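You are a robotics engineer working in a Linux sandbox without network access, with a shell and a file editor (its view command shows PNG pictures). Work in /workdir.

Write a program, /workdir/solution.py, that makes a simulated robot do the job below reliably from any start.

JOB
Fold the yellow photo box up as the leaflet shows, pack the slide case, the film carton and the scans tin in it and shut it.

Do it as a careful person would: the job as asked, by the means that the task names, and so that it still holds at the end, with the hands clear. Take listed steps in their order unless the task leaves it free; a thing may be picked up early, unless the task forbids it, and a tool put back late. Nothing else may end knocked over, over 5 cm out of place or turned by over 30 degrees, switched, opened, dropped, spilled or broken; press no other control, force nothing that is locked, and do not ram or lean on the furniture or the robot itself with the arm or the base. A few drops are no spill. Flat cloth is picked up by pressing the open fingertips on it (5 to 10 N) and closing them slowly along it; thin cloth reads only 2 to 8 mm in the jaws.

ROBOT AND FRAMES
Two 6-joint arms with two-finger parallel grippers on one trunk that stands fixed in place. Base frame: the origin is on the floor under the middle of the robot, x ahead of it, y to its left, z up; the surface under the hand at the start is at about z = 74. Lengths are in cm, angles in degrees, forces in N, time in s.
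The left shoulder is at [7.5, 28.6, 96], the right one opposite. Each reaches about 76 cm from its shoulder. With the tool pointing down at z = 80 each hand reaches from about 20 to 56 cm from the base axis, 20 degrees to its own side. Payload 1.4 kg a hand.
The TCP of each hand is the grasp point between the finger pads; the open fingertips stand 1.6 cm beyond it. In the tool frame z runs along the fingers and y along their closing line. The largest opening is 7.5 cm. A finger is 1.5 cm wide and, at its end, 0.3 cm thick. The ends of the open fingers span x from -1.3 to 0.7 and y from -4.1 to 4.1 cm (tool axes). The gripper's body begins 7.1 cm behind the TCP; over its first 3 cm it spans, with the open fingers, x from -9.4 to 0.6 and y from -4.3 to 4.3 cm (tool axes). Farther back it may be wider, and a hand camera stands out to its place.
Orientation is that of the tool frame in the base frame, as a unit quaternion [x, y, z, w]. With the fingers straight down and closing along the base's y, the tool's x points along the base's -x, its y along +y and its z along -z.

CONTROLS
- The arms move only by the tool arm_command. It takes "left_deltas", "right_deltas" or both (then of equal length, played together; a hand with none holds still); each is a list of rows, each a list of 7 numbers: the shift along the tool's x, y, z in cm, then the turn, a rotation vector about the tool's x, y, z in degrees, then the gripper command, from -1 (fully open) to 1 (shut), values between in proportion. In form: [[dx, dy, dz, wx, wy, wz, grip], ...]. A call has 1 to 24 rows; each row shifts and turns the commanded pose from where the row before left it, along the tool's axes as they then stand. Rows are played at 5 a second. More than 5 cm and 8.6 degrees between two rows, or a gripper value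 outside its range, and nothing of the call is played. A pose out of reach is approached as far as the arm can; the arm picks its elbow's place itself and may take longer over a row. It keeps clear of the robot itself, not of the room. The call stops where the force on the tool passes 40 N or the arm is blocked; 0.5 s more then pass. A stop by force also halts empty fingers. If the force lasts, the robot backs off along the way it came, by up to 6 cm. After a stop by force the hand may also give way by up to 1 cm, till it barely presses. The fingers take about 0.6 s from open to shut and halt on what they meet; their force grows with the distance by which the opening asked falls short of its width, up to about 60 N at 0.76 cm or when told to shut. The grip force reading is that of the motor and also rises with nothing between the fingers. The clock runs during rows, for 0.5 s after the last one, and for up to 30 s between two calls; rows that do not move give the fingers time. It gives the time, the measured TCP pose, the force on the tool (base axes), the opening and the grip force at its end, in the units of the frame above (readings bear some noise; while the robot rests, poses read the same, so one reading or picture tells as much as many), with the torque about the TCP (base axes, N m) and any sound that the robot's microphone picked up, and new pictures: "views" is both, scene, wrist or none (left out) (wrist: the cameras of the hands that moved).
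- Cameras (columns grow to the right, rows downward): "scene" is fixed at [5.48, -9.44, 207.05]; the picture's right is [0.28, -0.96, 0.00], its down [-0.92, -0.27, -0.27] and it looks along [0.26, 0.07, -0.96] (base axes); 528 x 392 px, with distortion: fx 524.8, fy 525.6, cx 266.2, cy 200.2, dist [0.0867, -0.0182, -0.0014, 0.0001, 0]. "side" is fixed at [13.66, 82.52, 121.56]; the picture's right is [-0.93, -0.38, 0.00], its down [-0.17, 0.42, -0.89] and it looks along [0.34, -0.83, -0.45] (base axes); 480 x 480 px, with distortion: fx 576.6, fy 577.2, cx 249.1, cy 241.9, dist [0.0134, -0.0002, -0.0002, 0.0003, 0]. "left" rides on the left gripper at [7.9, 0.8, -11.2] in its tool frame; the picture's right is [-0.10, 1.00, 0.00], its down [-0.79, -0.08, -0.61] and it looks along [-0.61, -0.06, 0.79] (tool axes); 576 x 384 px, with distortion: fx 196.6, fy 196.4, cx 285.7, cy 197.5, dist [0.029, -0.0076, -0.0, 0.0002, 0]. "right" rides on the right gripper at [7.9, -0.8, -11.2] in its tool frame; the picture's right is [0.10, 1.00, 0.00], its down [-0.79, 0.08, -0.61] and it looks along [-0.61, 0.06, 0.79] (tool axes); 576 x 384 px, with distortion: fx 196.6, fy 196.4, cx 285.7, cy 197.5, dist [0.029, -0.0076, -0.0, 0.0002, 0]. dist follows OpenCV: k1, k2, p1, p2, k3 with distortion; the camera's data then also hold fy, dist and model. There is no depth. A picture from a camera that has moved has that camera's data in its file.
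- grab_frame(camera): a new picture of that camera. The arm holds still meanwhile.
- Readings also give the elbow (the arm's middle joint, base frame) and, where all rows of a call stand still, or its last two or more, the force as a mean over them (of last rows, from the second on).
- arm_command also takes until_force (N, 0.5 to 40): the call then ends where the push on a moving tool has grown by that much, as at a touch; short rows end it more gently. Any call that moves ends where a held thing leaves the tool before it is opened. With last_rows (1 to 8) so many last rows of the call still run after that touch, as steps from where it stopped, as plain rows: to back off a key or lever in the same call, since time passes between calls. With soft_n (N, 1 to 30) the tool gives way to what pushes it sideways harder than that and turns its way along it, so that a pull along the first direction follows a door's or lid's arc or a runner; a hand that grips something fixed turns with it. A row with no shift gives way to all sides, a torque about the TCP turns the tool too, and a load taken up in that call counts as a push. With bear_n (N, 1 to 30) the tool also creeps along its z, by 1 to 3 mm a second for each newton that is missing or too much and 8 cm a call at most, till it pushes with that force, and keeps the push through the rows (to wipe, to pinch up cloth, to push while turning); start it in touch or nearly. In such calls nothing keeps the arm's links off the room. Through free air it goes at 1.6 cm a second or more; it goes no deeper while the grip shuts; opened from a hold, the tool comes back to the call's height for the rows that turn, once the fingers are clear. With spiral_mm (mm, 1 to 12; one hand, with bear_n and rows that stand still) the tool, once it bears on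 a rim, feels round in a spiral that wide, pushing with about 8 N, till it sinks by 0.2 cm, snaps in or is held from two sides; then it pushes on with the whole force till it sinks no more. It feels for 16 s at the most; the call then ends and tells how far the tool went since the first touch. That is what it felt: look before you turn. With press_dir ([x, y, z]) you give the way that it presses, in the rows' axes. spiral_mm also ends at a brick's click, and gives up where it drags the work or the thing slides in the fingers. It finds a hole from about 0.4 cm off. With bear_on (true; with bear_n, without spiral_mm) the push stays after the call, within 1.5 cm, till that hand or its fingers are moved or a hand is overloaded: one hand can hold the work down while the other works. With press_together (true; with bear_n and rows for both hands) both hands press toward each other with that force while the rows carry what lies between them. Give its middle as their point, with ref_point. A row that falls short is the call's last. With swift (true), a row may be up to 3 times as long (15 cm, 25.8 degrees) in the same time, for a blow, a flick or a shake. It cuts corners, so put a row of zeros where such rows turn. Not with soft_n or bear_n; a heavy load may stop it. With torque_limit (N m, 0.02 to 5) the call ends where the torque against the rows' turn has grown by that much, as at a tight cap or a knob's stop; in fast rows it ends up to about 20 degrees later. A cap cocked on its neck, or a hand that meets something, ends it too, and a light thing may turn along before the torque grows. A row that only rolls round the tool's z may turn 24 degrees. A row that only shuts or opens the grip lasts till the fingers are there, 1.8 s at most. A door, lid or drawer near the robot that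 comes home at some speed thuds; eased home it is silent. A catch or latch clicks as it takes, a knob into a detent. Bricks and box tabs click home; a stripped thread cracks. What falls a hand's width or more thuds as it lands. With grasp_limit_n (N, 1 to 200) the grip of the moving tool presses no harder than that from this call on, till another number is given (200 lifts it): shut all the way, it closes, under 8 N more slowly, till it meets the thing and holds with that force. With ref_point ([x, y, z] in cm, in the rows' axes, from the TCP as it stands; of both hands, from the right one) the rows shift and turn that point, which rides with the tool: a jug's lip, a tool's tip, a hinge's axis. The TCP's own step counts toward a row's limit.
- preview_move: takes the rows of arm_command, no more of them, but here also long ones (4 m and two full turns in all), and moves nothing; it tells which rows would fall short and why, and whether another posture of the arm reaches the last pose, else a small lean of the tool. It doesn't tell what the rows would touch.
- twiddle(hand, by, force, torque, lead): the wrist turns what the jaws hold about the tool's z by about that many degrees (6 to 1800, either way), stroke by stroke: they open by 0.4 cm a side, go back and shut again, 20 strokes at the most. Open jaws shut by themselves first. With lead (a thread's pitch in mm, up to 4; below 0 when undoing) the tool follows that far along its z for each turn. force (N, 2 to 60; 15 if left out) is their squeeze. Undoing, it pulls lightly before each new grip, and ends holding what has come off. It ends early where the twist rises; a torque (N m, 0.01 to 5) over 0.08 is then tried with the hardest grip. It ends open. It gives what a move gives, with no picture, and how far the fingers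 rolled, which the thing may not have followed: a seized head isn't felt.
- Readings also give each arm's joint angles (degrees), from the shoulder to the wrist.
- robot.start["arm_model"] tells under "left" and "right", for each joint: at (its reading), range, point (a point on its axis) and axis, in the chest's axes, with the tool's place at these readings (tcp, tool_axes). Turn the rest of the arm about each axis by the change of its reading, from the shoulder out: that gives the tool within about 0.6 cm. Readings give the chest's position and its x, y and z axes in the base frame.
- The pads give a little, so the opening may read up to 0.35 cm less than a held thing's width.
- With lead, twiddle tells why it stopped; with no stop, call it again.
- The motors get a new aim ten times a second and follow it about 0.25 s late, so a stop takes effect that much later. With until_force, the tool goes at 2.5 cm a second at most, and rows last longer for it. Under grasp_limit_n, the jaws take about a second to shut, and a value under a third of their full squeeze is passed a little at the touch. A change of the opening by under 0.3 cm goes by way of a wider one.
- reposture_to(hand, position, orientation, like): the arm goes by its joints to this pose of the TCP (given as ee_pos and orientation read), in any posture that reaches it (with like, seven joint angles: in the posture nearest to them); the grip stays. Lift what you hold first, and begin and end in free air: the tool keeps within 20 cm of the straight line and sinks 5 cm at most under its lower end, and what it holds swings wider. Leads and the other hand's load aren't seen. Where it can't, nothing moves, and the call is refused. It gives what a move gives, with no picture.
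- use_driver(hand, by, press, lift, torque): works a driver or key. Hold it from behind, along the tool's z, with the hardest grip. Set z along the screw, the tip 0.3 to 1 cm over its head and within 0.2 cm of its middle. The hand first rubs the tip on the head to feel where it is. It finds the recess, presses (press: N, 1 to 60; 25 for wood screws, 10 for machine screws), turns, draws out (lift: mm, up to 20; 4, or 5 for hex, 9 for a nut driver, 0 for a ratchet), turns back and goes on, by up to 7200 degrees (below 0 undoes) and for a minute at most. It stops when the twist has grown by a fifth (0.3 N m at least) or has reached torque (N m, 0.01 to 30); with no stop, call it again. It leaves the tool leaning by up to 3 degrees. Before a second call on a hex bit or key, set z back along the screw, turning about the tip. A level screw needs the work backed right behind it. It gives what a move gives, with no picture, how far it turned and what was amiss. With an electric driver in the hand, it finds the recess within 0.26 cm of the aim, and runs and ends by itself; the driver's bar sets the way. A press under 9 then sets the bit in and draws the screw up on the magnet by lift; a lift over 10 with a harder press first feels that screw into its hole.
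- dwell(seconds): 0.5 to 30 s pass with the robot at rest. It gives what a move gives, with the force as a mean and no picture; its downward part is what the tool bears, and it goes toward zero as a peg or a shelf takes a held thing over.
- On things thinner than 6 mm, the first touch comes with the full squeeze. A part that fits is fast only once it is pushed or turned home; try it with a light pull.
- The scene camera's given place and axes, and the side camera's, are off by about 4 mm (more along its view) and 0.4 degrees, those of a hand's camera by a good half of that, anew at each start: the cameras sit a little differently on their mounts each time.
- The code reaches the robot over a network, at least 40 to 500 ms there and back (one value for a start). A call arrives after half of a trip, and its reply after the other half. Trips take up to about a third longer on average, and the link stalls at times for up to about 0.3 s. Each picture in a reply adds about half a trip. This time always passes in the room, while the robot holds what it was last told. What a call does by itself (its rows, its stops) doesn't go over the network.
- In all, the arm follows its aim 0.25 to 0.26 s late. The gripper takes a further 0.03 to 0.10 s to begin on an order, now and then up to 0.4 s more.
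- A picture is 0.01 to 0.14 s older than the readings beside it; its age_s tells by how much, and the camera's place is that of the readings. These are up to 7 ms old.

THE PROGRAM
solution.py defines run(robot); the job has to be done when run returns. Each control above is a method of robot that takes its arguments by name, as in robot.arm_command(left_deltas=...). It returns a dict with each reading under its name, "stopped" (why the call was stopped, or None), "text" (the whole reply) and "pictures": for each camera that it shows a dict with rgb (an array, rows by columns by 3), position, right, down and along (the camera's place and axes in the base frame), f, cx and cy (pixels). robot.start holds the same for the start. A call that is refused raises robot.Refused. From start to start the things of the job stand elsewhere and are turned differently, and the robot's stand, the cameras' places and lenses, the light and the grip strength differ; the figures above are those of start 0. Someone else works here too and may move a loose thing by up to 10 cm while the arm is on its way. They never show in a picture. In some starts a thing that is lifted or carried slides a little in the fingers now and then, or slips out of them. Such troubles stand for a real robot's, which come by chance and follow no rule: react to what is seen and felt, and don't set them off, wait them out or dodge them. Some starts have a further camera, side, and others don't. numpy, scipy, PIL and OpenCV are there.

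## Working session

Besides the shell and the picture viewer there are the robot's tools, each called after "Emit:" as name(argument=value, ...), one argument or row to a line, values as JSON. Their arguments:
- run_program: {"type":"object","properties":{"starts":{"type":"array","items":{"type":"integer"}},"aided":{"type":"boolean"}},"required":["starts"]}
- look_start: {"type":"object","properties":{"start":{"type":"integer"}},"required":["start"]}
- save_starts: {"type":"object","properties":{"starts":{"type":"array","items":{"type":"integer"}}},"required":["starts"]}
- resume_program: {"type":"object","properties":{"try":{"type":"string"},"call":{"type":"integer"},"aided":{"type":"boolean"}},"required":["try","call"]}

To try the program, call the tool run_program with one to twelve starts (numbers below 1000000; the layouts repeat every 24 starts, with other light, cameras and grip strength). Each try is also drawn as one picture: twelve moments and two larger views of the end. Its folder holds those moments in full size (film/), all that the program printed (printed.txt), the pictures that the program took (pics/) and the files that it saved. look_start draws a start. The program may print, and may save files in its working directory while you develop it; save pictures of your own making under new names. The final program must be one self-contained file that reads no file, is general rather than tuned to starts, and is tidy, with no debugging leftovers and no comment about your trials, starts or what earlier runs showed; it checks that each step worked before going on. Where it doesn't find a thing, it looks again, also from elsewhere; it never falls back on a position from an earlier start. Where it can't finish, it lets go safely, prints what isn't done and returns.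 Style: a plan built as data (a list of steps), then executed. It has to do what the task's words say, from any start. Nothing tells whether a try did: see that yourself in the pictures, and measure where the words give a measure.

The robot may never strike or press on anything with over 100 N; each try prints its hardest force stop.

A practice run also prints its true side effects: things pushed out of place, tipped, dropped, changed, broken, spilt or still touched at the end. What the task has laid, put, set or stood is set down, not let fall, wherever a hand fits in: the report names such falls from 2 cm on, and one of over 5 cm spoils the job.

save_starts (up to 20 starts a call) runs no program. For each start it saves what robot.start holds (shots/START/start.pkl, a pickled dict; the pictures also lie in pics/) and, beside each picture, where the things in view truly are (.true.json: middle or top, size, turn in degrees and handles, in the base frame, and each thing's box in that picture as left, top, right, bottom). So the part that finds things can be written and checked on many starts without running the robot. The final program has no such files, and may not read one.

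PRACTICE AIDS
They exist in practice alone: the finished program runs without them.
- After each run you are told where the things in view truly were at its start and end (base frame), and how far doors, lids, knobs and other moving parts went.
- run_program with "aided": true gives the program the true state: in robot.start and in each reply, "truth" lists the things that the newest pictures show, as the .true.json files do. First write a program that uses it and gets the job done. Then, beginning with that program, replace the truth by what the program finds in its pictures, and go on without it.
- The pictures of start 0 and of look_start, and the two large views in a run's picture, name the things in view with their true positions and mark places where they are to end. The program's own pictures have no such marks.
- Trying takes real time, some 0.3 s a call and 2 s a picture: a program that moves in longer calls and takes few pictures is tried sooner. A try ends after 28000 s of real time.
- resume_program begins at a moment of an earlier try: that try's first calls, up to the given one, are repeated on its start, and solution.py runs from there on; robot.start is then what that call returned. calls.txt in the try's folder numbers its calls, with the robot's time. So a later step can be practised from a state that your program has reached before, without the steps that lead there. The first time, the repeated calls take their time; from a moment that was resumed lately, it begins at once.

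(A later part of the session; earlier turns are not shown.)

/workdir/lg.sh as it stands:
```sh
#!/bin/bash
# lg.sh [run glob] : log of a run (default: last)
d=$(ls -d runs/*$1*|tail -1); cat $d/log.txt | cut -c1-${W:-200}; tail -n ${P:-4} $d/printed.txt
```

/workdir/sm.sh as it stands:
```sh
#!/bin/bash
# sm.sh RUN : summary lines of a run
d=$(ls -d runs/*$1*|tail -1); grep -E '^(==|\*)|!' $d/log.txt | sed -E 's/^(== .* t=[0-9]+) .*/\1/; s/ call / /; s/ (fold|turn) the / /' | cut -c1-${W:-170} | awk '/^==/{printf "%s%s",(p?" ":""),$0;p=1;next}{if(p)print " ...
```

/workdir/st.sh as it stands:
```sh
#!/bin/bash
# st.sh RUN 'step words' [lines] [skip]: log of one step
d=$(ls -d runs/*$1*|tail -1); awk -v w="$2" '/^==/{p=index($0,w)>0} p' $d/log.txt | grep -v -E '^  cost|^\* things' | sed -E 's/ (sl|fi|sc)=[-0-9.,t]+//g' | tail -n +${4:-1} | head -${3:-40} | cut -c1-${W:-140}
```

```bash
cd /workdir && cat src/g_job.py src/h_run.py dev/aid.py dev/tap.py
```

```text
# ---------------------------------------------------------------- the robot at the table
AXES = np.arange(25, 54, 1.5), np.arange(-20, 29, 2.0), np.arange(-45, 61, 5.0)
PLACES = grid(*AXES)          # where the box may be slid to
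MIDST = np.array([38, 5, 0])  # where the two arms work together best
LOOKOUTS = [('right', (32, -28, 100)), ('right', (48, -15, 98)), ('left', (42, 15, 100))]
BEARABLE = 9                  # the highest cost at which a stroke is still tried


class Worker:
    """Looks, gets about and moves the fingers along strokes."""

    def __init__(self, robot):
        self.robot = robot
        self.belief = Belief(robot.start)
        self.arms = Arms(robot, self.belief)
        self.things, self.table, self.leaflet, self.holding = make_things(), None, None, None

    # ----- looking
    def angle(self, hinge):
        return self.belief[hinge][0]

    def view(self, name):
        view = View(name, self.robot.grab_frame(camera=name)['pictures'][name], self.belief.mounts[name])
        self.belief.expect((name, 'play'), 0)
        view.eye, view.axes = self.belief.camera(view)
        for hand in HANDS:
            view.hide(self.arms.spheres(hand), RADII + (0.6 if hand == name else 1.5))
            if hand != name:
                pivots = chain(hand, self.arms.joints(hand))[0]
                view.hide(np.vstack([np.linspace(pivots[i], pivots[i + 1], 7) for i in (1, 2)]), np.full(14, 6.5))
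        return view

    def look(self, name, *hinges):
        """Brings the estimate of the box up to date from one camera; the named hinges may be anywhere."""
        view = self.view(name)
        if not self.belief.fit(view, hinges):
            kept = self.belief.x.copy(), self.belief.cov.copy()
            place = find_box(view, self.belief.angles(), self.belief['box'], (12.5, 12.5, 32))
            self.belief.expect('box', place, [1.2, 1.2, 4])
            if not self.belief.fit(view, hinges):
                self.belief.x, self.belief.cov = kept
                raise Failed('the box was not seen')
        view.eye, view.axes = self.belief.camera(view)
        return view

    def watch(self, view):
        """Brings the places of the loose things up to date from a view; those that it does not show stay as they are."""
        colours, loose = Colours(view, self.things), [thing for thing in self.things if thing.packed is None]
        options = [[(None, 0.65)] + [(place, merit) for place, merit in thing.candidates(colours)
                                     if merit > 0.65 and self.table.outside(place) < 6 and self.leaflet_gap(place) > 0]
                   for thing in loose]

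        def merit(choice):
            places = [place[:2] for place, _ in choice if place is not None]
            return sum(merit for _, merit in choice) - 9 * sum(norm(a - b) < 3 for a, b in combinations(places, 2))

        for thing, (place, _) in zip(loose, max(product(*options), key=merit)):
            if place is not None:
                thing.place = place

    def search(self, things):
        """Looks for things from above and then through the hands' cameras, until all of them are seen."""
        for thing in things:
            thing.place = None
        for hand in HANDS:
            self.park(hand)
        self.watch(self.view('scene'))
        for hand, p in LOOKOUTS:
            if any(thing.place is None for thing in things):
                self.go(hand, np.array(p, float), DOWN)
                self.arms.wait(0.5)
                self.watch(self.view(hand))
                self.park(hand)
        for thing in things:
            if thing.place is None:
                raise Failed(f'the {thing.name} was not found')

    def survey(self):
        """Finds the box, the table, the leaflet and the things."""
        views = [self.view(hand) for hand in HANDS]
        for hand in HANDS:
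            self.arms.swing(hand, PARK[hand])
        self.belief.expect('box', find_box(self.view('scene'), {}, (40, 10, 0), (22.5, 30, 56)), [1.2, 1.2, 3])
        scene = self.look('scene')
        for view in views:
            self.belief.fit(view)
            view.eye, view.axes = self.belief.camera(view)
        self.table, (p, R) = find_table(scene, self.belief['box']), self.belief.box()
        card = p + self.card(parts=['face'])[::3] @ R.T
        for view in (*views, scene):
            view.hide(card, np.full(len(card), 2.0))
        self.leaflet = find_leaflet([*views, scene], self.table, p)
        self.search(self.things)

    # ----- what stands about
    def leaflet_gap(self, points):
        """How far points lie from the leaflet, seen from above."""
        local = (points[..., :2] - self.leaflet[:2]) @ turn(Z, self.leaflet[2])[:2, :2]
        return np.maximum(-local[..., 0], abs(local[..., 1]) - 22)

    def card(self, angles=None, skip=(), parts=('face', 'rim')):
        """Points of the card in the box frame, with some hinges at other angles."""
        poses = panel_poses({**self.belief.angles(), **(angles or {})})
        return np.vstack([card_points(poses, part, [n for n in PANELS if n == 'base' or n not in skip]) for part in parts])

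    def body(self, thing, box=None):
        """Points of a thing in the room."""
        if thing.packed is None:
            return np.zeros((0, 3)) if thing.place is None else thing.at(thing.place, thing.body)
        p, R = box or self.belief.box()
        return p + thing.at(thing.packed, thing.body, CARD - TABLE) @ R.T

    def room(self, skip=(), states=(None,), box=None, slack=0.0):
        """What stands about, without the panels and things to skip, with the card in each of some states."""
        p, R = box = box or self.belief.box()
        card = np.vstack([self.card(angles, skip) for angles in states])
        leaflet = leaflet_face(np.linspace(-22, 22, 30)[:, None], np.linspace(0, 1.03, 20)) - X
        points = [p + card[card[:, 2] > 0.9] @ R.T, frame(self.leaflet)[0] + leaflet @ frame(self.leaflet)[1].T]
        return Room(np.vstack(points + [self.body(thing, box) for thing in self.things if thing not in skip]), slack)

    # ----- getting about
    def travel(self, hand, q):
        """Takes the arm to a posture, by a detour where the straight way is not clear."""
        room, other, start = self.room(), self.arms.spheres(OTHER[hand]), self.arms.joints(hand)

        def raised(joints, height):
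            p, R = tool_pose(hand, joints)
            return joints_for(hand, p + height * Z, R)[0]

        def clearance(route):
            ways = np.vstack([np.linspace(a, b, 12) for a, b in zip(route, route[1:])])
            spheres = arm_spheres(hand, joints_for(hand, *self.belief.true_pose(hand, ways))[0], self.arms.gap(hand))
            gaps = np.minimum(np.minimum(room.gap(spheres), arms_gap(spheres, other) - 1), spheres[..., 2].min(1) - TABLE - 1)
            wanted = np.interp(np.arange(len(gaps)), [0, 4, len(gaps) - 5, len(gaps) - 1], [gaps[0] - 0.3, 2, 2, gaps[-1] - 0.3])
            return (gaps - np.minimum(wanted, 2)).min()

        ups = [(raised(start, height), raised(q, height)) for height in (5, 10, 16)]
        detours = [[]] + [way for a, b in ups for way in ([(a + b) / 2], [a], [b], [a, b])]
        detours += [[PARK[hand]]] + [[a, PARK[hand], b] for a, b in ups]
        routes = [[start, *detour, q] for detour in sorted(detours, key=len)
                  if all(joints_for(hand, *tool_pose(hand, v))[1] > 1 for v in detour)]
        for posture in (next((route for route in routes if clearance(route) >= 0), None) or max(routes, key=clearance))[1:]:
            self.arms.swing(hand, posture)

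    def go(self, hand, p, R):
        self.belief.expect((hand, 'play'), 0)
        self.travel(hand, self.belief.reading_for(hand, p, R))

    def park(self, hand):
        if abs(self.arms.joints(hand) - PARK[hand]).max() > 5:
            self.travel(hand, PARK[hand])

    def make_way(self, hand, spheres):
        """Parks the hand if it is near where the other arm is going to be."""
        if arms_gap(self.arms.spheres(hand), spheres) < 6:
            self.park(hand)

    def withdraw(self):
        """Lets go of everything and takes both hands away."""
        self.let_go()
        self.arms.leaning.clear()
        for hand in HANDS:
            if self.arms.pose(hand)[0][2] < TABLE + 9:
                if self.arms.gap(hand) > 0.2:
                    self.arms.grip(hand, min(self.arms.gap(hand) + 2, OPEN), rows=4)
                self.arms.shift(hand, 8 * Z, speed=6)
        for hand in sorted(HANDS, key=lambda hand: -HANDS[hand] * self.arms.pose(hand)[0][1]):
            self.park(hand)

    def recover(self):
        """Takes the hands away and finds the box and the loose things anew."""
        self.withdraw()
        self.belief.loosen('box', [1.5, 1.5, 5])
        self.look('scene')
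        self.search([thing for thing in self.things if thing.packed is None])

    # ----- holding the box and working on it
    def hold(self, hand, holds, which):
        """Keeps the box in place for the other hand."""
        p, R = holds.poses(self.belief.box(), which)
        self.make_way(OTHER[hand], arm_spheres(hand, joints_for(hand, p + np.outer([0, 7], Z), R)[0], holds.gap))
        self.go(hand, p + 7 * Z, R)
        self.arms.grip(hand, holds.gap, rows=3, grasp_limit_n=25)
        if holds.touched:
            self.confirm(hand)
            p, R = holds.poses(self.belief.box(), which)
            self.arms.settle(hand, p + 2 * Z, R)
        self.arms.follow(hand, [p + Z, p], [R, R], speed=12)
        self.holding = hand
        if holds.push:
            stopped = self.arms.follow(hand, p, R, pushes=self.belief.box()[1] @ holds.push, points=p + R @ (TIP * Z), rest=1)
            self.arms.leaning.add(hand)
        else:
            stopped = self.arms.bear(hand, 17)
        if stopped:
            raise Failed('the box could not be held')

    def let_go(self):
        if self.holding:
            hand, self.holding = self.holding, None
            self.arms.shift(hand, 9 * Z, speed=15)
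            self.arms.leaning.discard(hand)

    def confirm(self, hand):
        """Looks whether the box is about where the hand went for it."""
        before = self.belief['box'].copy()
        self.look(hand)
        if norm((self.belief['box'] - before) / [3, 3, 9]) > 1:
            raise Failed('the box has moved')

    def consider(self, stroke, box, skip=(), angles=None, held=None):
        """The best choice of hand, stance and hold for a stroke; held gives the spheres of a hand that holds already."""
        p, R, _ = stroke.poses(box, stroke.ways, stroke.stances)
        task = p, R, stroke.ways[:, 4], stroke.costs, self.room([*stroke.touched, *skip], [angles], box)
        if held is not None:
            return choose(*task, lambda hand: ([0], np.zeros(1), held[None, None]), [OTHER[self.holding]])
        if not stroke.holds:
            return choose(*task, hands=stroke.hands)
        states = [{**(angles or {}), **later} for later in ({}, *stroke.later)]
        holds, room = stroke.holds, self.room([*stroke.holds.touched, *skip], states, box)
        p, R = holds.poses(box)
        return choose(*task, lambda hand: postures(hand, p[:, None], R[:, None], holds.gap, holds.costs, room), stroke.hands)

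    def supported(self, stroke, places):
        """Whether the table is under the box and the fingertips that bear on it."""
        p, R = frame(places)
        return self.table.outside(p[..., None, :] + stroke.feet() @ transposed(R)).max(-1) < 0

    def within_reach(self, stroke, skip=()):
        """Gives the choice for a stroke with the box where it is."""
        choice = self.consider(stroke, self.belief.box(), skip)
        if choice[0] > BEARABLE or not self.supported(stroke, self.belief['box']):
            raise OutOfReach(stroke)
        return choice

    def take_stance(self, stroke):
        """Lets one hand hold the box if the stroke needs it, and brings the other over the stroke's start."""
        box, cost, which = self.belief.box(), np.inf, None
        if self.holding and stroke.holds and norm(stroke.holds.poses(box)[0] - self.arms.pose(self.holding)[0]).min() < 2:
            cost, hand, i, spheres, _ = self.consider(stroke, box, held=self.arms.spheres(self.holding))
        if cost > 3:
            self.let_go()
            cost, hand, i, spheres, which = self.within_reach(stroke)
        stroke.hand, stroke.stance = hand, stroke.stances[i]
        if which is not None:
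            self.hold(OTHER[hand], stroke.holds, which)
        elif not self.holding:
            self.make_way(OTHER[hand], spheres)
        self.come_over(stroke)

    def come_over(self, stroke):
        p, R, _ = stroke.poses(self.belief.box(), stroke.ways[0])
        self.go(stroke.hand, p[0], R[0])
        self.arms.grip(stroke.hand, stroke.ways[0, 4], rows=3, grasp_limit_n=30)
        self.confirm(stroke.hand)

    def course(self, stroke, ways, pushes=None, gaps=None):
        """What the arms need to follow ways; pushes are (along, out, up) in N."""
        box, ways = self.belief.box(), np.atleast_2d(ways)
        p, R, tips = stroke.poses(box, ways)
        if pushes is not None:
            pushes = np.broadcast_to(pushes, tips.shape) @ (box[1] @ stroke.axes).T
        return stroke.hand, p, R, ways[:, 4] if gaps is None else gaps, pushes, tips

    def trace(self, stroke, ways, pushes=None, gaps=None, **options):
        """Takes the fingers through ways."""
        return self.arms.follow(*self.course(stroke, ways, pushes, gaps), **options)

    def approach(self, stroke, way):
        p, R, _ = stroke.poses(self.belief.box(), way)
        self.arms.settle(stroke.hand, p[0], R[0], way[4])

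    def insist(self, stroke, way, push, **options):
        """Pushes on toward a way until the fingertip is there; gives the push that it took."""
        push = np.array(push, float)
        for _ in range(3):
            self.trace(stroke, way, push, rest=1, **options)
            miss = (way - self.way(stroke, way[5]))[:3]
            if miss @ unit(push) < 0.25:
                break
            push += np.clip(3 * miss, -2, 2)
        return push

    def set_down(self, stroke, way):
        """Lowers the fingertips until they bear on the card or the table."""
        for height in (1, 0.15, -0.1, -0.35, -0.6):
            self.trace(stroke, way + [0, 0, height, 0, 0, 0], speed=8 if height == 1 else 3, rest=height < 1)
            if height < 1 and self.arms.force(stroke.hand)[2] > 7:
                break

    def way(self, stroke, finger):
        return stroke.way_of(self.belief.box(), self.arms.pose(stroke.hand), self.arms.gap(stroke.hand), finger)


# ---------------------------------------------------------------- the plan
class Step:
    """What to do, the stroke that has to be within reach for it, and the angles that it leaves."""

    def __init__(self, words, action, args, stroke, leaves):
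        self.words, self.action, self.args, self.stroke, self.leaves = words, action, args, stroke, leaves


def fold_step(name, enough, most):
    return Step(f'fold the {name} up', Job.fold, (name, enough, most), fold_stroke(name, enough), {name: enough + 6})


def make_plan(job):
    """The steps in the leaflet's order; of the two sides, the one that is easier to reach comes first."""
    sides = [fold_step(side, 79, 144) for side in ('right side', 'left side')]
    sides.sort(key=lambda step: min(job.consider(step.stroke, job.belief.box(), job.things)[0], 20)
               + 20 * (not job.supported(step.stroke, job.belief['box'])))
    ears = [f'{side} {end} ear' for end in ('back', 'front') for side in ('left', 'right')]
    return [
        *sides,
        Step('lift the edge of the inner wall', Job.fold, ('inner wall', 14, 144), fold_stroke('inner wall', 14), {'inner wall': 20}),
        *[Step(f'turn the {ear} in', Job.tuck, (ear,), tuck_stroke(ear), {ear: 88}) for ear in ears],
        Step('fold the front wall up', Job.raise_front, (), raise_stroke(), {'front wall': 46}),
        *[Step(f'set the {side} upright', Job.nudge, (side,), nudge_stroke(side), {}) for side in ('left side', 'right side')],
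        Step('roll the inner wall over the ears', Job.roll_front, (), roll_stroke(), ROLLED),
        Step('press the tabs into their slots', Job.lock_front, (), lock_stroke(), {}),
        fold_step('left wing', 88, 155), fold_step('right wing', 88, 155), fold_step('flap', 45, 108),
        Step('fold the back wall up', Job.raise_back, (), lift_stroke(), {'back wall': 38}),
        *[Step(f'pack the {thing.name}', Job.pack, (thing,), pack_stroke(), {}) for thing in job.things],
        Step('shut the lid', Job.shut, (), shut_stroke(), {})]


def carry_out(job, steps):
    """Does the first of the steps; where it fails, looks at everything anew and tries again."""
    step, trouble = steps[0], None
    for _ in range(7):
        try:
            if isinstance(trouble, OutOfReach):
                job.relocate([Step(step.words, step.action, step.args, trouble.stroke, step.leaves), *steps[1:]])
            return step.action(job, *step.args)
        except OutOfReach as error:
            trouble = error
        except Failed as error:
            trouble = error
            job.recover()
    raise trouble


def run(robot):
    job, plan = Job(robot), None
    try:
        job.survey()
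        plan = make_plan(job)
        while plan:
            carry_out(job, plan)
            plan.pop(0)
        print('The box is folded, packed and shut.')
    except (Failed, robot.Refused) as error:
        print(f'Stopped: {error}. Not done:', '; '.join(step.words for step in plan) if plan else 'the whole job')
    try:
        job.withdraw()
    except (Failed, robot.Refused) as error:
        print(f'The hands could not be taken all the way back: {error}')
# ======== development hooks
import traceback,sys,base64,zlib
STATE=None; AID=False; STOP=None; VERB=True
def tplace(t): return np.array([*t['centre'][:2],t['yaw']])
def restore(tap):
    S=[pickle.loads(zlib.decompress(base64.b64decode(v))) for v in STATE]
    cam=lambda st:0
    st=min(S,key=lambda st:abs(st.get('t',0)-tap.start.get('time_s',0))); tap.n=st['n']; tap.T={**st['T'],**tap.T}
    job=Job.__new__(Job); job.__dict__.update(st['job']); job.robot=tap; job.belief=Belief.__new__(Belief); job.belief.__dict__.update(st['belief'])
    job.arms=Arms.__new__(Arms); job.arms.__dict__.update(st['arms'],robot=tap,belief=job.belief,reading=tap.start if 'left_ee_pos' in tap.start else tap.dwell(seconds=.5))
    job.things=make_things()
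    for t in job.things: t.place,t.packed=st['things'][t.name]
    job.table=Outline.__new__(Outline); job.table.sides=st['table']
    return job,st['left']
def dump(job,left):
    st=dict(belief=job.belief.__dict__,arms={k:v for k,v in job.arms.__dict__.items() if k not in('robot','belief','reading')},job={k:v for k,v in job.__dict__.items() if k not in('robot','belief','arms','things','stroke','table')},
            things={t.name:(t.place,t.packed) for t in job.things},table=job.table.sides,T=job.robot.T,n=job.robot.n,left=left,t=job.arms.reading['time_s'])
    open(f'state_{job.robot.n}_{left[0].replace(" ","_") if left else "end"}.pkl','wb').write(pickle.dumps(st)); job.robot.save()
def attach(tap,job):
    job.stroke=None
    def hook(name,k,r):
        B=job.belief
        if 'left_ee_pos' not in r or (name=='reposture_to' and not r['stopped']): return
        mv=[x for x in HANDS if x+'_deltas' in k]; mv=[x for x in mv if len(mv)==1 or np.any(np.array(k[x+'_deltas'])[:,:6])] or mv; h=k.get('hand') or (mv[0] if mv else job.stroke.hand if job.stroke and job.stroke.hand else 'left'); p,R=B.box()
        def at(h): return B.true_pose(h,joints_for(h,np.array(r[h+'_ee_pos']),Rotation.from_quat(r[h+'_orientation']).as_matrix())[0])
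        P,Q=at(h); g=r[h+'_finger_gap']; F=np.array(r[h+'_contact_force'])@R; s=job.stroke
        if s is not None and s.hand==h and s.stance is not None: a=s.way_of((p,R),(P,Q),g,-1); b=s.way_of((p,R),(P,Q),g,1); txt=f'a{a[0]:.1f} I{f1(a[1:3])}'+(f' O{f1(b[1:3])}' if g>.3 else '')+f' r{a[3]:.0f} F{f0(F@s.axes)}'
        else: txt=f1((P+Q@[0,0,TIP]-p)@R)+' F'+f0(F)
        txt=h[0]+' '+txt+f' g{g:.1f}'
        if job.arms.leaning: o=OTHER[h]; P,Q=at(o); txt+=' / '+f1((P+Q@[0,0,TIP]-p)@R)+f0(np.array(r[o+'_contact_force'])@R)
        extra=[l for l in r['text'].split('\n') if not l.startswith(('left_','right_','time_s','chest','left joints','right joints','stops so far','hardest press')) and 'as much as was asked' not in l]
        if extra and ('bear_n' not in k or r['stopped']): txt+=' !'+' | '.join(extra)[:110]
        log(tap.n,txt,tap.changes())
    tap.hook=hook
def f0(v): return '['+' '.join(f'{x:.0f}' for x in v)+']'
def wrap(K,n,pre=None,post=None):
    f=getattr(K,n)
    def g(s,*a,**k):
        t=_time.process_time(); x=pre(s,*a) if pre else None
        r=f(s,*a,**k)
        if post: post(s,r,x if x is not None else _time.process_time()-t,*a)
        return r
    setattr(K,n,g)
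def _pre_look(s,name,*hs):
    B=s.belief; pickle.dump((B.__dict__,hs,{h:(s.arms.joints(h),s.arms.gap(h)) for h in HANDS},name),open(f'prior_{s.robot.n+1}.pkl','wb')); return B['box'].copy(),B.angles()
def _post_look(s,v,x,name,*hs):
    B=s.belief; T=s.robot.T; a=B.angles(); b0,a0=x; b=T.get('yellow photo box')
    log(s.robot.n,'look',name,'moved',f1(B['box']-b0),*(['err',f1(B['box']-tplace(b))] if b else []),sum(v[0] for v in B.seen.values()),*[f"{SHORT[n]}:{a0[n]:.0f}>{a[n]:.0f}"+(f"({T[n]['now']:.0f})" if n in T else '') for n in a if (n in T and abs(a[n]-T[n]['now'])>4.5) or abs(a[n]-a0[n])>4],s.robot.changes())
    if AID:
        for n in a:
            if n in T: B.expect(n,T[n]['now'],1)
def _things(s): return ' '.join(t.name[:2]+(f1(t.place) if t.place is not None else '?')+(f"e{f1((t.place-tplace(s.robot.T[t.name])+[0,0,90])%[1e3,1e3,180]-[0,0,90] if 0 else np.r_[t.place[:2]-tplace(s.robot.T[t.name])[:2],(t.place[2]-s.robot.T[t.name]['yaw']+90)%180-90])}" if t.place is not None and t.name in s.robot.T else '') for t in s.things if t.packed is None)
wrap(Worker,'look',_pre_look,_post_look)
wrap(Worker,'view',lambda s,name:pickle.dump((s.belief.__dict__,{h:(s.arms.joints(h),s.arms.gap(h)) for h in HANDS},name,[(t.place,t.packed) for t in s.things]),open(f'view_{s.robot.n+1}.pkl','wb')))
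wrap(Worker,'come_over',lambda s,k:(setattr(s,'stroke',k),log('  stance',k.hand,k.stance,s.holding or ''))[0])
wrap(Worker,'within_reach',post=lambda s,r,t,*a:log('  cost %.1f %.1fs'%(r[0],t)))
wrap(Worker,'search',post=lambda s,r,t,*a:log('* things',_things(s)))
wrap(Worker,'survey',post=lambda s,r,t:log('* box',f1(s.belief['box']),'leaflet',f1(s.leaflet),'edge',[int(next((x for x in range(10,60) if s.table.outside(np.array([x,y]))<0),0)) for y in (-25,0,25)],'%.0fs'%t))
wrap(Worker,'recover',lambda s:(log('* RECOVER',repr(sys.exc_info()[1])),setattr(s,'stroke',None))[0])
wrap(Belief,'decide',post=lambda s,r,t,*a:log('* decide',r,*[f'{SHORT[n]}={s[n][0]:.0f}' for n in a[1][0]],getattr(s,'merits','')))
wrap(Mover,'find_place',post=lambda s,r,t,*a:log('* place',f0(r),'%.0fs'%t))
wrap(Mover,'carry',post=lambda s,r,t,*a:log('* carried',f1(s.belief['box'])))
wrap(Mover,'drag',lambda s,*a:(log('* drag',f1(a[1])),setattr(s,'stroke',None))[0])
wrap(Mover,'spot',post=lambda s,r,t,*a:log('* spot',_things(s) if a[1].packed is None else ''))
wrap(Mover,'plan_transfer',lambda s,*a:setattr(s,'stroke',None),lambda s,r,t,th,tg,c,fl:log('* pack' if fl else '* aside',th.name,r[0],r[0] and f1(s.in_box_frame(r[2]) if fl else r[2]),r[3],r[0] and 'tilt %.0f skew %.0f'%(np.degrees(np.arccos(-r[1][1][2,2])),r[1][2])))
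class Halt(Exception): pass
_co=carry_out
def carry_out(job,steps):
    job.stroke=None; dump(job,[s.words for s in steps]); T=job.robot.T
    log('==',steps[0].words,'call',job.robot.n,'t=%.0f'%job.arms.reading['time_s'],*[f"{SHORT[n]}={T[n]['now']:.0f}" for n in SHORT if n in T and abs(T[n]['now'])>3 and VERB])
    if STOP and STOP in steps[0].words: raise Halt()
    _co(job,steps)
_run,_Job=run,Job
def run(robot):
    global Job,make_plan
    tap=Tap(robot)
    if STATE:
        job,left=restore(tap); _Job.survey=lambda s:None; mp=make_plan
        def make_plan(j): P={s.words:s for s in mp(j)}; return [P[w] for w in left if w in P]
    else: job=_Job(tap)
    attach(tap,job)
    class Job(_Job):
        def __new__(c,r): return job
    try: _run(tap)
    except Halt: pass
    except Exception: log('* CRASH',traceback.format_exc()[-900:]); print('CRASH')
    finally:
        job.__dict__.pop('survey',None); T=tap.T; log('== END call',tap.n,'t=%.0f'%job.arms.reading['time_s'],*[f"{SHORT[n]}={T[n]['now']:.0f}" for n in SHORT if n in T]); tap.grab_frame(camera='scene'); tap.save()

# ======== development tap (not part of the final program)
import pickle,time as _time
np.set_printoptions(suppress=True,precision=2,linewidth=200)
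LOG=open('log.txt','w')
def log(*a): print(*a,file=LOG,flush=True)
SHORT={'left side':'LS','right side':'RS','left front ear':'LFE','right front ear':'RFE','left back ear':'LBE','right back ear':'RBE','front wall':'FW','wall top':'WT','inner wall':'IW','back wall':'BW','lid':'LID','flap':'FLAP','left wing':'LW','right wing':'RW'}
def things(r):
    t=r.get('truth') or []
    if isinstance(t,dict): t=t['things']
    return {x['name'].replace('yellow photo box ','').replace('lid wing','wing').replace('lid flap','flap'):x for x in t}
def f1(v): return '['+' '.join(f'{x:.1f}' for x in v)+']'
def f2(v): return '['+' '.join(f'{x:.2f}' for x in v)+']'
class Tap:
    def __init__(s,robot):
        s.r=robot; s.start=robot.start; s.Refused=robot.Refused; s.n=0; s.rec=[]; s.T=things(robot.start); s.shown={}; s.t0=_time.time(); s.hook=None; s.keep(('start',{}),robot.start)
    def keep(s,call,r):
        s.rec.append((call,{k:({c:{a:b for a,b in p.items() if a!='rgb'} for c,p in v.items()} if k=='pictures' else v) for k,v in r.items()}))
        if s.n%10==0: s.save()
    def save(s): pickle.dump(s.rec,open('rec.pkl','wb'))
    def changes(s):
        now={SHORT[n]:f"{s.T[n]['now']:.0f}".replace('-0','0') for n in SHORT if n in s.T}
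        b=s.T.get('yellow photo box')
        if b: now['B']=f"{b['centre'][0]},{b['centre'][1]},{b['yaw']:.0f}"+(f",z{b['centre'][2]}" if abs(b['centre'][2]-74.1)>.15 else '')+(f",t{b['tilt']}" if b['tilt'] else '')
        for n in ('slide case','film carton','scans tin'):
            t=s.T.get(n)
            if t: now[n[:2]]=','.join(f'{v:.1f}' for v in t['centre'])+f",{t['yaw']:.0f}"+(f",t{t['tilt']}" if t['tilt'] else '')
        out=' '.join(f'{k}={v}' for k,v in now.items() if s.shown.get(k,'0')!=v); s.shown=now; return out
    def __getattr__(s,name):
        def call(**k):
            s.n+=1
            try: r=getattr(s.r,name)(**k)
            except s.Refused as e: log(s.n,'REFUSED',name,e); raise
            s.T.update(things(r)); s.keep((name,k),r)
            if s.hook: s.hook(name,k,r)
            return r
        return call
```

```bash
cd /workdir && sed -i 's/ls -d runs\/\*\$1\*|tail -1/ls -d runs\/$1 2>\/dev\/null || ls -d runs\/*$1*|tail -1/' st.sh sm.sh lg.sh && ./st.sh 046_start12 'roll the inner' 40 | tail -n 16; echo; ./st.sh 046_start12 'shut the lid' 50
```

```text
  stance right [  0.   0.   0. 180.] left
311 r a0.1 I[8.0 10.6] O[13.0 7.2] r-34 F[2 -0 1] g6.0 LBE=113 RBE=121
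312 look right moved [0.0 0.0 0.4] err [0.6 0.2 -0.1] 355 LS:86>86(92) LBE:93>93(113) RFE:101>101(93) RBE:91>91(121) 
313 r a-0.0 I[7.4 7.6] O[12.4 4.2] r-35 F[1 -0 2] g6.0 LBE=114 RBE=122
314 r a-0.1 I[-3.5 5.0] O[1.8 4.3] r-8 F[2 2 5] g5.4 RBE=123 FW=91 WT=51 IW=61
315 r a-0.0 I[-3.3 4.3] O[0.9 4.0] r-5 F[3 2 5] g4.2 RFE=94 RBE=124 WT=57 IW=67
316 l [0.7 2.3 11.0] F[1 0 -2] g7.5 LS=87 RS=87 LBE=93 RBE=90 FW=90 WT=60
317 r a-0.1 I[-3.6 3.0] O[0.2 3.0] r-0 F[3 2 4] g3.7 LFE=91 RFE=91 LBE=92 FW=89 WT=69 IW=68
318 r a-0.1 I[-3.0 2.1] O[0.2 2.1] r0 F[1 0 5] g3.2 LS=88 RS=88 WT=72 IW=77 B=35.3,7.6,-1
319 r a-0.1 I[-2.1 1.3] O[0.1 1.3] r0 F[2 1 4] g2.2 LFE=90 RFE=90 WT=77 IW=88 B=35.3,7.8,-1
320 r a-0.1 I[-1.0 1.5] O[-0.1 1.5] r2 F[-1 -2 1] g0.9 FW=90 WT=72 IW=108 BW=1 B=35.4,7.9,0,z74.3,t1
321 r a-0.3 I[-1.0 1.6] O[0.1 1.7] r9 F[1 4 11] g1.0 LS=89 RS=89 WT=77 IW=103 BW=2 B=35.6,7.9,1,z74.4,t2
322 r a-0.5 I[-0.1 0.9] O[2.1 1.4] r13 F[3 3 1] g2.3 WT=72 IW=106 BW=0 B=35.8,6.9,-1
323 r a-0.4 I[-1.6 0.5] O[5.6 2.5] r15 F[2 4 5] g7.5 B=35.7,7.1,-1
324 r a0.2 I[-1.7 8.7] O[5.8 8.7] r-0 F[-3 -3 -1] g7.5 
* decide 0 FW=90 WT=75 IW=103 LS=92 RS=90 LFE=90 RFE=90 LBE=91 RBE=89 

== shut the lid call 512 t=943 LS=89 RS=89 LFE=90 RFE=90 LBE=92 RBE=86 FW=90 WT=81 IW=98 BW=36 FLAP=58 LW=78 RW=96
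514 r [-0.2 -7.3 12.3] F[1 0 -1] g0.0 
515 look right moved [0.0 -0.0 -0.0] err [0.3 0.3 0.1] 520 WT:90>90(81) IW:90>90(98) LW:83>82(78) 
516 r [0.1 -7.2 7.7] F[-1 -0 2] g0.0 
517 r [0.0 -7.3 5.7] F[0 0 2] g0.0 
518 r [-0.1 -7.1 5.3] F[1 -1 14] g0.0 LFE=91 RFE=91
  stance left [  0.   8.   5. 270.] right
520 l a-0.0 I[20.8 13.0] r-38 F[-1 -0 1] g0.0 / [-0.1 -7.1 5.3][-0 -2 13] 
521 look left moved [-0.0 -0.0 0.1] err [0.3 0.3 0.2] 215 WT:90>90(81) IW:90>90(98) LW:82>82(78) 
522 l a-0.2 I[14.4 5.2] r-38 F[0 1 1] g0.0 / [-0.1 -7.1 5.4][-0 -0 13] 
523 l a0.2 I[6.5 8.7] r-40 F[1 1 -2] g0.0 / [-0.1 -7.1 5.4][0 -1 13] RBE=87 BW=56 LID=1
524 l a0.1 I[2.2 10.6] r-40 F[2 2 -2] g0.0 / [-0.1 -7.1 5.4][-0 -1 12] RBE=89 BW=80 LID=3
525 l a0.0 I[-1.9 10.3] r-39 F[-2 4 -1] g0.0 / [-0.1 -7.2 5.3][1 -3 15] RBE=90 BW=90 LID=22 B=35.1,7.5,5,z74.3,t1
526 l a0.0 I[-3.2 9.6] r-38 F[-0 4 2] g0.0 / [-0.1 -7.2 5.4][0 -2 14] LID=37
527 l a-0.1 I[-3.5 9.0] r-38 F[-0 15 14] g0.0 / [-0.0 -7.2 5.3][-1 -4 14] RBE=94 BW=91 LID=40 LW=77 B=35.1,7.5,5
528 l a-0.3 I[-4.0 8.9] r-40 F[1 27 27] g0.0 / [-0.1 -7.5 5.3][-0 -7 18] RBE=107 FW=91 B=35.1,7.1,6
529 l a-0.3 I[-4.1 8.9] r-39 F[1 26 23] g0.0 / [-0.1 -7.5 5.3][1 -8 18] RBE=115 LW=76
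530 r [-0.1 -11.8 12.2] F[1 1 -2] g0.0 / [-0.1 2.7 8.9][-1 4 10] LFE=90 LBE=111 RBE=111 FW=90 LID=39 B=35.2,5.9,6
531 look right moved [0.2 -1.8 0.8] err [0.4 0.1 0.0] 349 WT:90>90(81) IW:90>90(98) LID:58>44(39) FLAP:58>68(58) LW:82>82(76) LBE:91>91(111)
532 l a0.0 I[-5.2 8.4] r-41 F[-2 3 10] g0.0 / [-0.2 -10.0 12.1][1 0 -1] LBE=106 RBE=106 LID=40 B=35.7,3.4,8
533 l a0.0 I[-5.0 8.3] r-41 F[-1 2 10] g0.0 / [-0.2 -10.0 12.1][2 0 -1] LBE=105 RBE=105
534 l a-0.1 I[-4.4 7.6] r-38 F[1 3 11] g0.0 / [-0.2 -10.0 12.1][2 0 -1] LBE=104 RBE=104
535 r [-0.0 -8.9 10.1] F[-2 -1 0] g0.0 / [-0.0 3.5 7.4][0 2 10] LBE=103 RBE=103
536 r [0.0 -5.2 8.7] F[1 -4 1] g0.0 / [-0.0 3.7 7.2][-0 6 13] RFE=90 LBE=101 RBE=101 LID=36 FLAP=74
537 l a-0.0 I[-4.9 7.3] r-39 F[-2 7 8] g0.0 / [0.0 -5.3 7.7][0 -3 1] RBE=100 LID=35 FLAP=93 B=35.8,2.4,8
538 l a0.0 I[-5.3 7.1] r-40 F[-1 7 12] g0.0 / [0.1 -6.1 7.2][0 -2 1] LBE=100 LID=38 FLAP=90 B=35.9,2.1,8
539 l a-0.0 I[-5.4 7.0] r-40 F[-2 10 17] g0.0 / [0.1 -6.2 7.2][0 -4 0] B=35.9,2.0,8
540 r [-0.2 -11.5 12.4] F[-1 0 -1] g0.0 / [0.0 2.2 7.0][-1 6 12] LID=40 FLAP=59 B=35.9,1.9,8
* decide 0 BW=88 LID=80 FLAP=93 
542 l a0.1 I[-5.7 6.2] r-42 F[0 5 15] g0.0 / [-0.2 -11.5 12.6][-1 -0 -1] LBE=99 RBE=99 B=36.0,1.1,8
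543 l a0.0 I[-5.7 6.1] r-42 F[-2 5 15] g0.0 / [-0.2 -11.5 12.6][-1 -1 -1] B=36.0,1.0,8
544 l a-0.0 I[-5.6 6.0] r-41 F[2 5 18] g0.0 / [-0.2 -11.5 12.6][-0 1 -1]
545 l a-0.0 I[-4.5 4.6] r-36 F[0 2 13] g0.0 / [-0.1 -11.5 12.7][1 0 0] LBE=92 RBE=90 BW=89 LID=21 B=36.1,0.7,8
546 l a-0.0 I[-4.8 6.1] r-37 F[-1 1 -2] g0.0 / [-0.1 -11.5 12.7][-1 0 -0] BW=65 LID=22 B=36.4,-1.8,9
547 l a0.4 I[-2.1 11.7] r-37 F[0 0 -2] g0.0 / [-0.1 -11.5 12.7][-0 1 -1] BW=55 LID=20 B=36.5,-1.9,9
548 l a0.2 I[-2.0 11.9] r-38 F[2 -0 -0] g0.0 
* decide 0 BW=88 LID=91 FLAP=88 
```

```bash
cd /workdir && ./st.sh 046_start4 'roll the inner' 40 | tail -n 13; echo; ./st.sh 046_start4 'shut the lid' 45; echo;  ./st.sh 046_start2 'roll the inner' 30 | tail -n 14; ./st.sh 046_start2 'press the tabs' 14
```

```text
256 r a-0.1 I[7.3 7.7] O[12.2 4.2] r-35 F[0 0 -0] g6.0 
257 r a0.0 I[-3.3 5.0] O[2.0 4.3] r-8 F[1 3 7] g5.3 FW=91 WT=62 IW=47
258 r a0.0 I[-3.3 4.4] O[0.9 4.0] r-5 F[1 2 5] g4.2 WT=65 IW=54
259 l [0.3 2.8 9.9] F[-0 0 -2] g7.5 RS=87 RFE=94 LBE=94 RBE=88 FW=90 WT=67 IW=56
260 r a0.1 I[-3.3 3.2] O[0.4 3.2] r0 F[2 3 4] g3.7 LS=88 RS=88 LFE=93 RFE=93 FW=91 WT=75 IW=58 B=45.1,-1.7,-15
261 r a0.1 I[-2.7 2.2] O[0.5 2.3] r1 F[1 1 6] g3.2 LS=89 RS=89 LFE=92 RFE=92 RBE=87 FW=90 WT=87 IW=60
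262 r a0.2 I[-2.1 1.7] O[0.2 1.7] r-0 F[-3 -1 13] g2.3 LS=90 RS=90 LFE=90 RFE=90 FW=89 WT=95 IW=66 B=45.2,-1.4,-15
263 r a0.1 I[-0.9 1.6] O[-0.0 1.7] r3 F[-1 -0 2] g0.9 LS=88 RS=88 LBE=93 FW=90 WT=73 IW=107 BW=1 B=45.3,-1.2,-15,z74.3,t1
264 r a0.0 I[-0.8 1.6] O[0.2 1.7] r9 F[1 4 11] g1.0 LS=89 RS=89 WT=79 IW=101 BW=2 B=45.4,-1.2,-14,z74.4,t2
265 r a-0.1 I[0.2 1.0] O[2.4 1.5] r13 F[3 3 1] g2.3 !heard: click, click IW=100 BW=0 B=45.1,-2.5,-15
266 r a0.1 I[-1.4 0.5] O[5.7 2.4] r15 F[-3 -2 5] g7.4 B=45.1,-2.3,-15
267 r a-0.1 I[-1.7 8.9] O[5.8 8.9] r-0 F[-4 -2 -1] g7.5 
* decide 0 FW=89 WT=75 IW=103 LS=91 RS=91 LFE=90 RFE=90 LBE=92 RBE=86 

== shut the lid call 493 t=1046 LS=90 RS=89 LFE=90 RFE=90 LBE=93 RBE=85 FW=90 WT=87 IW=92 BW=36 FLAP=58 LW=91 RW=96
495 r [-0.1 -7.4 12.2] F[3 2 -1] g0.0 
496 look right moved [0.0 -0.0 -0.1] err [-0.8 0.3 -0.1] 490 
497 r [0.1 -7.3 7.6] F[-0 -0 2] g0.0 
498 r [-0.0 -7.2 5.7] F[-0 -0 2] g0.0 
499 r [-0.1 -7.0 5.3] F[-1 -2 9] g0.0 
  stance left [  0.  -8.   0. 270.] right
501 l a-0.1 I[20.8 12.9] r-37 F[-0 1 -1] g0.0 / [-0.1 -7.1 5.2][-2 -1 10] 
502 look left moved [0.1 -0.0 -0.2] err [-0.8 0.2 -0.3] 256 
503 l a0.1 I[14.7 5.1] r-38 F[-1 0 1] g0.0 / [-0.1 -7.1 5.2][-1 -0 11] 
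504 l a0.0 I[6.4 8.7] r-40 F[3 1 -2] g0.0 / [-0.1 -7.0 5.2][-0 -1 10] BW=57 LID=0
505 l a-0.1 I[2.3 10.6] r-40 F[4 1 -1] g0.0 / [-0.1 -7.0 5.2][-1 -1 10] BW=79 LID=3
506 l a-0.3 I[-2.0 10.3] r-39 F[2 3 0] g0.0 / [-0.1 -7.1 5.2][-1 -1 10] BW=90 LID=23 B=44.9,3.1,-7,z74.3,t1
507 l a-0.3 I[-3.3 9.5] r-39 F[-1 3 2] g0.0 / [-0.1 -7.1 5.2][-0 1 10] RBE=90 LID=38
508 l a-0.3 I[-3.8 8.6] r-38 F[-2 3 2] g0.0 / [-0.0 -7.1 5.2][-1 1 8] LID=48 B=45.0,3.0,-7
509 l a-0.4 I[-4.3 8.0] r-38 F[-2 4 8] g0.0 / [-0.0 -7.1 5.2][0 1 9] LID=57
510 l a-0.4 I[-4.3 8.1] r-39 F[-2 5 8] g0.0 / [-0.0 -7.1 5.2][-0 -1 9] FW=89
511 r [-0.1 -11.9 12.0] F[2 0 -2] g0.0 / [-0.3 3.2 8.0][0 -1 4] FW=90 BW=88 LID=48 B=44.7,1.1,-8
512 look right moved [0.0 -2.0 -1.4] err [-0.5 0.2 -0.7] 364 LID:58>51(48) 
513 l a-0.2 I[-4.5 7.5] r-38 F[-5 3 5] g0.0 / [0.1 -9.9 12.0][0 -1 -1] BW=90 LID=54 B=44.9,-0.3,-8
514 r [-0.3 -9.0 10.2] F[-2 -1 1] g0.0 / [-0.1 3.1 7.6][-4 3 5] LID=53 FLAP=68 B=45.0,-0.4,-8
515 r [-0.1 -5.5 8.4] F[-4 -5 1] g0.0 / [-0.0 3.1 7.7][-3 4 6] LID=51 FLAP=121 B=45.1,-0.5,-8
516 l a0.0 I[-5.0 7.5] r-39 F[-1 6 7] g0.0 / [0.0 -5.4 7.6][-1 -1 1] LID=55 FLAP=129 B=45.2,-0.8,-8
517 l a0.1 I[-5.3 7.3] r-40 F[-1 6 11] g0.0 / [0.2 -6.2 7.1][0 -1 -0] LID=57 FLAP=124 B=45.2,-1.0,-8
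518 l a0.1 I[-5.2 7.2] r-40 F[-2 5 13] g0.0 / [0.2 -6.2 7.1][-2 -1 -1]
519 r [-0.2 -11.7 12.2] F[-1 -0 -2] g0.0 / [0.2 2.4 6.6][-2 -0 6] LS=89 LID=72 FLAP=58 B=45.2,-1.1,-8
* decide 1 BW=87 LID=76 FLAP=59 
521 l a-0.4 I[-4.2 7.5] r-37 F[0 1 -0] g0.0 / [-0.9 -9.6 12.3][1 1 -0] LID=59 B=45.3,-2.0,-8
522 r [-0.1 -11.8 12.2] F[-1 0 -2] g0.0 / [-0.4 3.5 7.5][-0 1 -0] LID=58
523 look right moved [0.2 -1.1 0.3] err [-0.5 0.1 -0.9] 387 
524 l a-0.3 I[-4.4 7.1] r-37 F[-3 2 2] g0.0 / [-0.5 -10.7 12.2][0 0 -2] LID=66 B=45.5,-3.1,-8
525 r [0.0 -8.7 10.3] F[-3 -2 0] g0.0 / [-0.3 3.3 7.1][-4 1 3] 
526 r [-0.1 -5.6 8.1] F[-2 -10 2] g0.0 / [-0.1 3.6 6.9][-3 6 4] LBE=89 RBE=89 BW=86 LID=76 FLAP=133 B=45.6,-2.7,-9
527 r [-0.1 -5.5 8.2] F[2 -9 1] g0.0 / [-0.1 3.7 6.9][-3 7 5] B=45.6,-2.6,-9
528 r [-0.0 -5.4 8.3] F[-1 -10 1] g0.0 / [-0.1 3.7 6.9][-3 6 5] FLAP=134 B=45.7,-2.6,-9
529 l a-0.1 I[-4.4 6.8] r-37 F[-3 10 8] g0.0 / [-0.0 -5.5 7.5][0 -12 2] LID=78 FLAP=131 B=45.7,-2.5,-9
530 l a-0.0 I[-4.8 6.7] r-38 F[-5 9 11] g0.0 / [0.1 -6.1 7.2][-4 -7 -1] LBE=90 RBE=90 BW=90 LID=76 FLAP=130 B=45.8,-2.5,-9
531 l a0.0 I[-4.7 6.6] r-38 F[-4 7 11] g0.0 / [0.2 -6.1 7.2][-4 -8 -1] LID=75
532 r [-0.3 -11.5 12.3] F[1 -1 -2] g0.0 / [0.2 2.7 6.3][0 0 3] LID=84 FLAP=95 RW=95 B=45.9,-2.8,-8
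* decide 0 BW=89 LID=85 FLAP=93 
534 l a0.1 I[-5.1 5.5] r-39 F[-5 4 12] g0.0 / [-0.8 -10.8 12.4][0 -1 -1] LS=90 RS=90 LBE=91 RBE=91 LID=92 FLAP=94 B=46.3,-3.5,-9
535 l a0.1 I[-5.1 5.5] r-39 F[-0 3 11] g0.0 / [-0.8 -10.8 12.5][2 -1 -1] B=46.3,-3.6,-9
536 l a0.0 I[-5.1 5.5] r-39 F[2 3 11] g0.0 / [-0.8 -10.8 12.5][-0 0 -1]
537 l a0.0 I[-5.2 5.5] r-39 F[-1 1 10] g0.0 / [-0.8 -10.8 12.6][1 -0 0] B=46.3,-3.7,-9
538 l a-0.2 I[-4.9 6.3] r-37 F[3 -0 -2] g0.0 / [-0.8 -10.8 12.6][0 -0 1] LBE=90 RBE=90 BW=88 LID=93 FLAP=87 B=46.2,-3.5,-9

218 r a0.0 I[7.4 7.8] O[11.8 3.8] r-35 F[0 1 2] g6.0 LBE=112
219 r a-0.2 I[-3.8 5.0] O[1.5 3.4] r-9 F[4 2 4] g5.4 FW=90 WT=49 IW=58
220 r a-0.4 I[-3.6 4.3] O[0.5 3.4] r-5 F[3 2 5] g4.2 RBE=107 FW=89 WT=54 IW=64
221 l [0.2 2.9 10.9] F[-0 -0 -1] g7.5 LS=87 RS=88 LFE=94 LBE=91 RBE=85 FW=88 WT=56 IW=71
222 r a0.9 I[-2.6 2.1] O[1.1 1.8] r2 F[-2 -1 -1] g3.7 LFE=89 RFE=91 FW=84 WT=52 IW=73 BW=2 LID=1 B=39.8,18.7,13,z74.7,t3
223 r a-0.8 I[-3.4 2.4] O[-0.4 1.9] r-1 F[-1 0 4] g3.0 RFE=90 LBE=90 RBE=84 FW=88 WT=58 IW=96 BW=0 LID=0 B=39.5,18.6,12
224 r a-0.0 I[-2.4 0.7] O[0.3 0.3] r1 F[-3 -3 1] g2.8 !stopped in row 2 (right hand): the held thing left the tool; the commanded pose is no
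225 r a-0.5 I[-2.5 1.2] O[-0.2 0.9] r0 F[-2 -1 -0] g2.4 !stopped in row 1 (right hand): the held thing left the tool; the commanded pose is 
226 r a0.8 I[-0.0 0.9] O[1.0 0.8] r5 F[-2 -1 -1] g1.0 LS=88 FW=90 WT=58 IW=120 BW=0 B=38.6,16.9,12,z74.7,t2
227 r a1.6 I[1.4 0.4] O[2.3 0.5] r11 F[2 1 4] g0.9 WT=60 LID=0 B=38.1,15.5,11
228 r a1.3 I[1.3 0.4] O[3.6 0.6] r13 F[2 1 4] g2.3 WT=58 IW=119 B=38.1,15.3,11
229 r a1.4 I[-0.1 0.4] O[7.3 1.4] r16 F[-2 2 10] g7.5 WT=51 IW=115 B=38.1,15.5,10
230 r a-0.0 I[-0.1 9.4] O[7.3 8.3] r-0 F[0 -1 -0] g7.5 LS=84 LFE=89 RFE=89 FW=52 WT=32 IW=70 B=37.9,12.8,9
* decide 0 FW=90 WT=76 IW=103 LS=89 RS=89 LFE=90 RFE=90 LBE=92 RBE=88 
== press the tabs into their slots call 231 t=407 LS=84 RS=88 LFE=89 RFE=89 LBE=90 RBE=84 FW=52 WT=32 IW=70
  stance left [  0.   0.   0. 180.] 
234 l a-0.0 I[-0.4 8.1] r0 F[-2 1 0] g0.0 LW=1
235 look left moved [-0.9 -7.8 -1.5] err [0.6 -2.3 1.3] 121 FW:90>85(52) WT:76>76(32) IW:103>103(70) 
* RECOVER Failed('the box has moved')
237 look scene moved [-0.5 3.1 -0.2] err [0.1 0.8 1.1] 438 FW:85>91(52) WT:76>76(32) IW:103>103(70) LBE:89>85(90) RFE:90>94(89) 
  stance left [  0.   0.   0. 180.] 
240 l a0.2 I[-0.6 8.1] r0 F[3 -2 1] g0.0 
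241 look left moved [-0.2 -0.2 -0.2] err [-0.1 0.6 0.9] 162 FW:91>91(52) WT:76>74(32) IW:103>101(70) RFE:94>94(89) 
242 l a0.0 I[-0.4 6.5] r0 F[-0 -1 2] g0.0 FW=46 WT=34 IW=81
243 l a-0.1 I[-0.8 5.7] r-0 F[-1 2 13] g0.0 LS=89 RS=90 LFE=94 RFE=90 FW=45 WT=36 IW=87
244 l a-0.0 I[-0.7 5.6] r-1 F[2 -2 16] g0.0 RFE=91
245 l a-0.1 I[-0.9 5.5] r-1 F[1 -1 23] g0.0 LFE=96 RFE=93
246 l a-0.1 I[-0.5 7.7] r-0 F[-1 -0 -2] g0.0 LS=84 RS=88 RFE=92 FW=46 WT=32 IW=70 B=37.9,12.8,10
```

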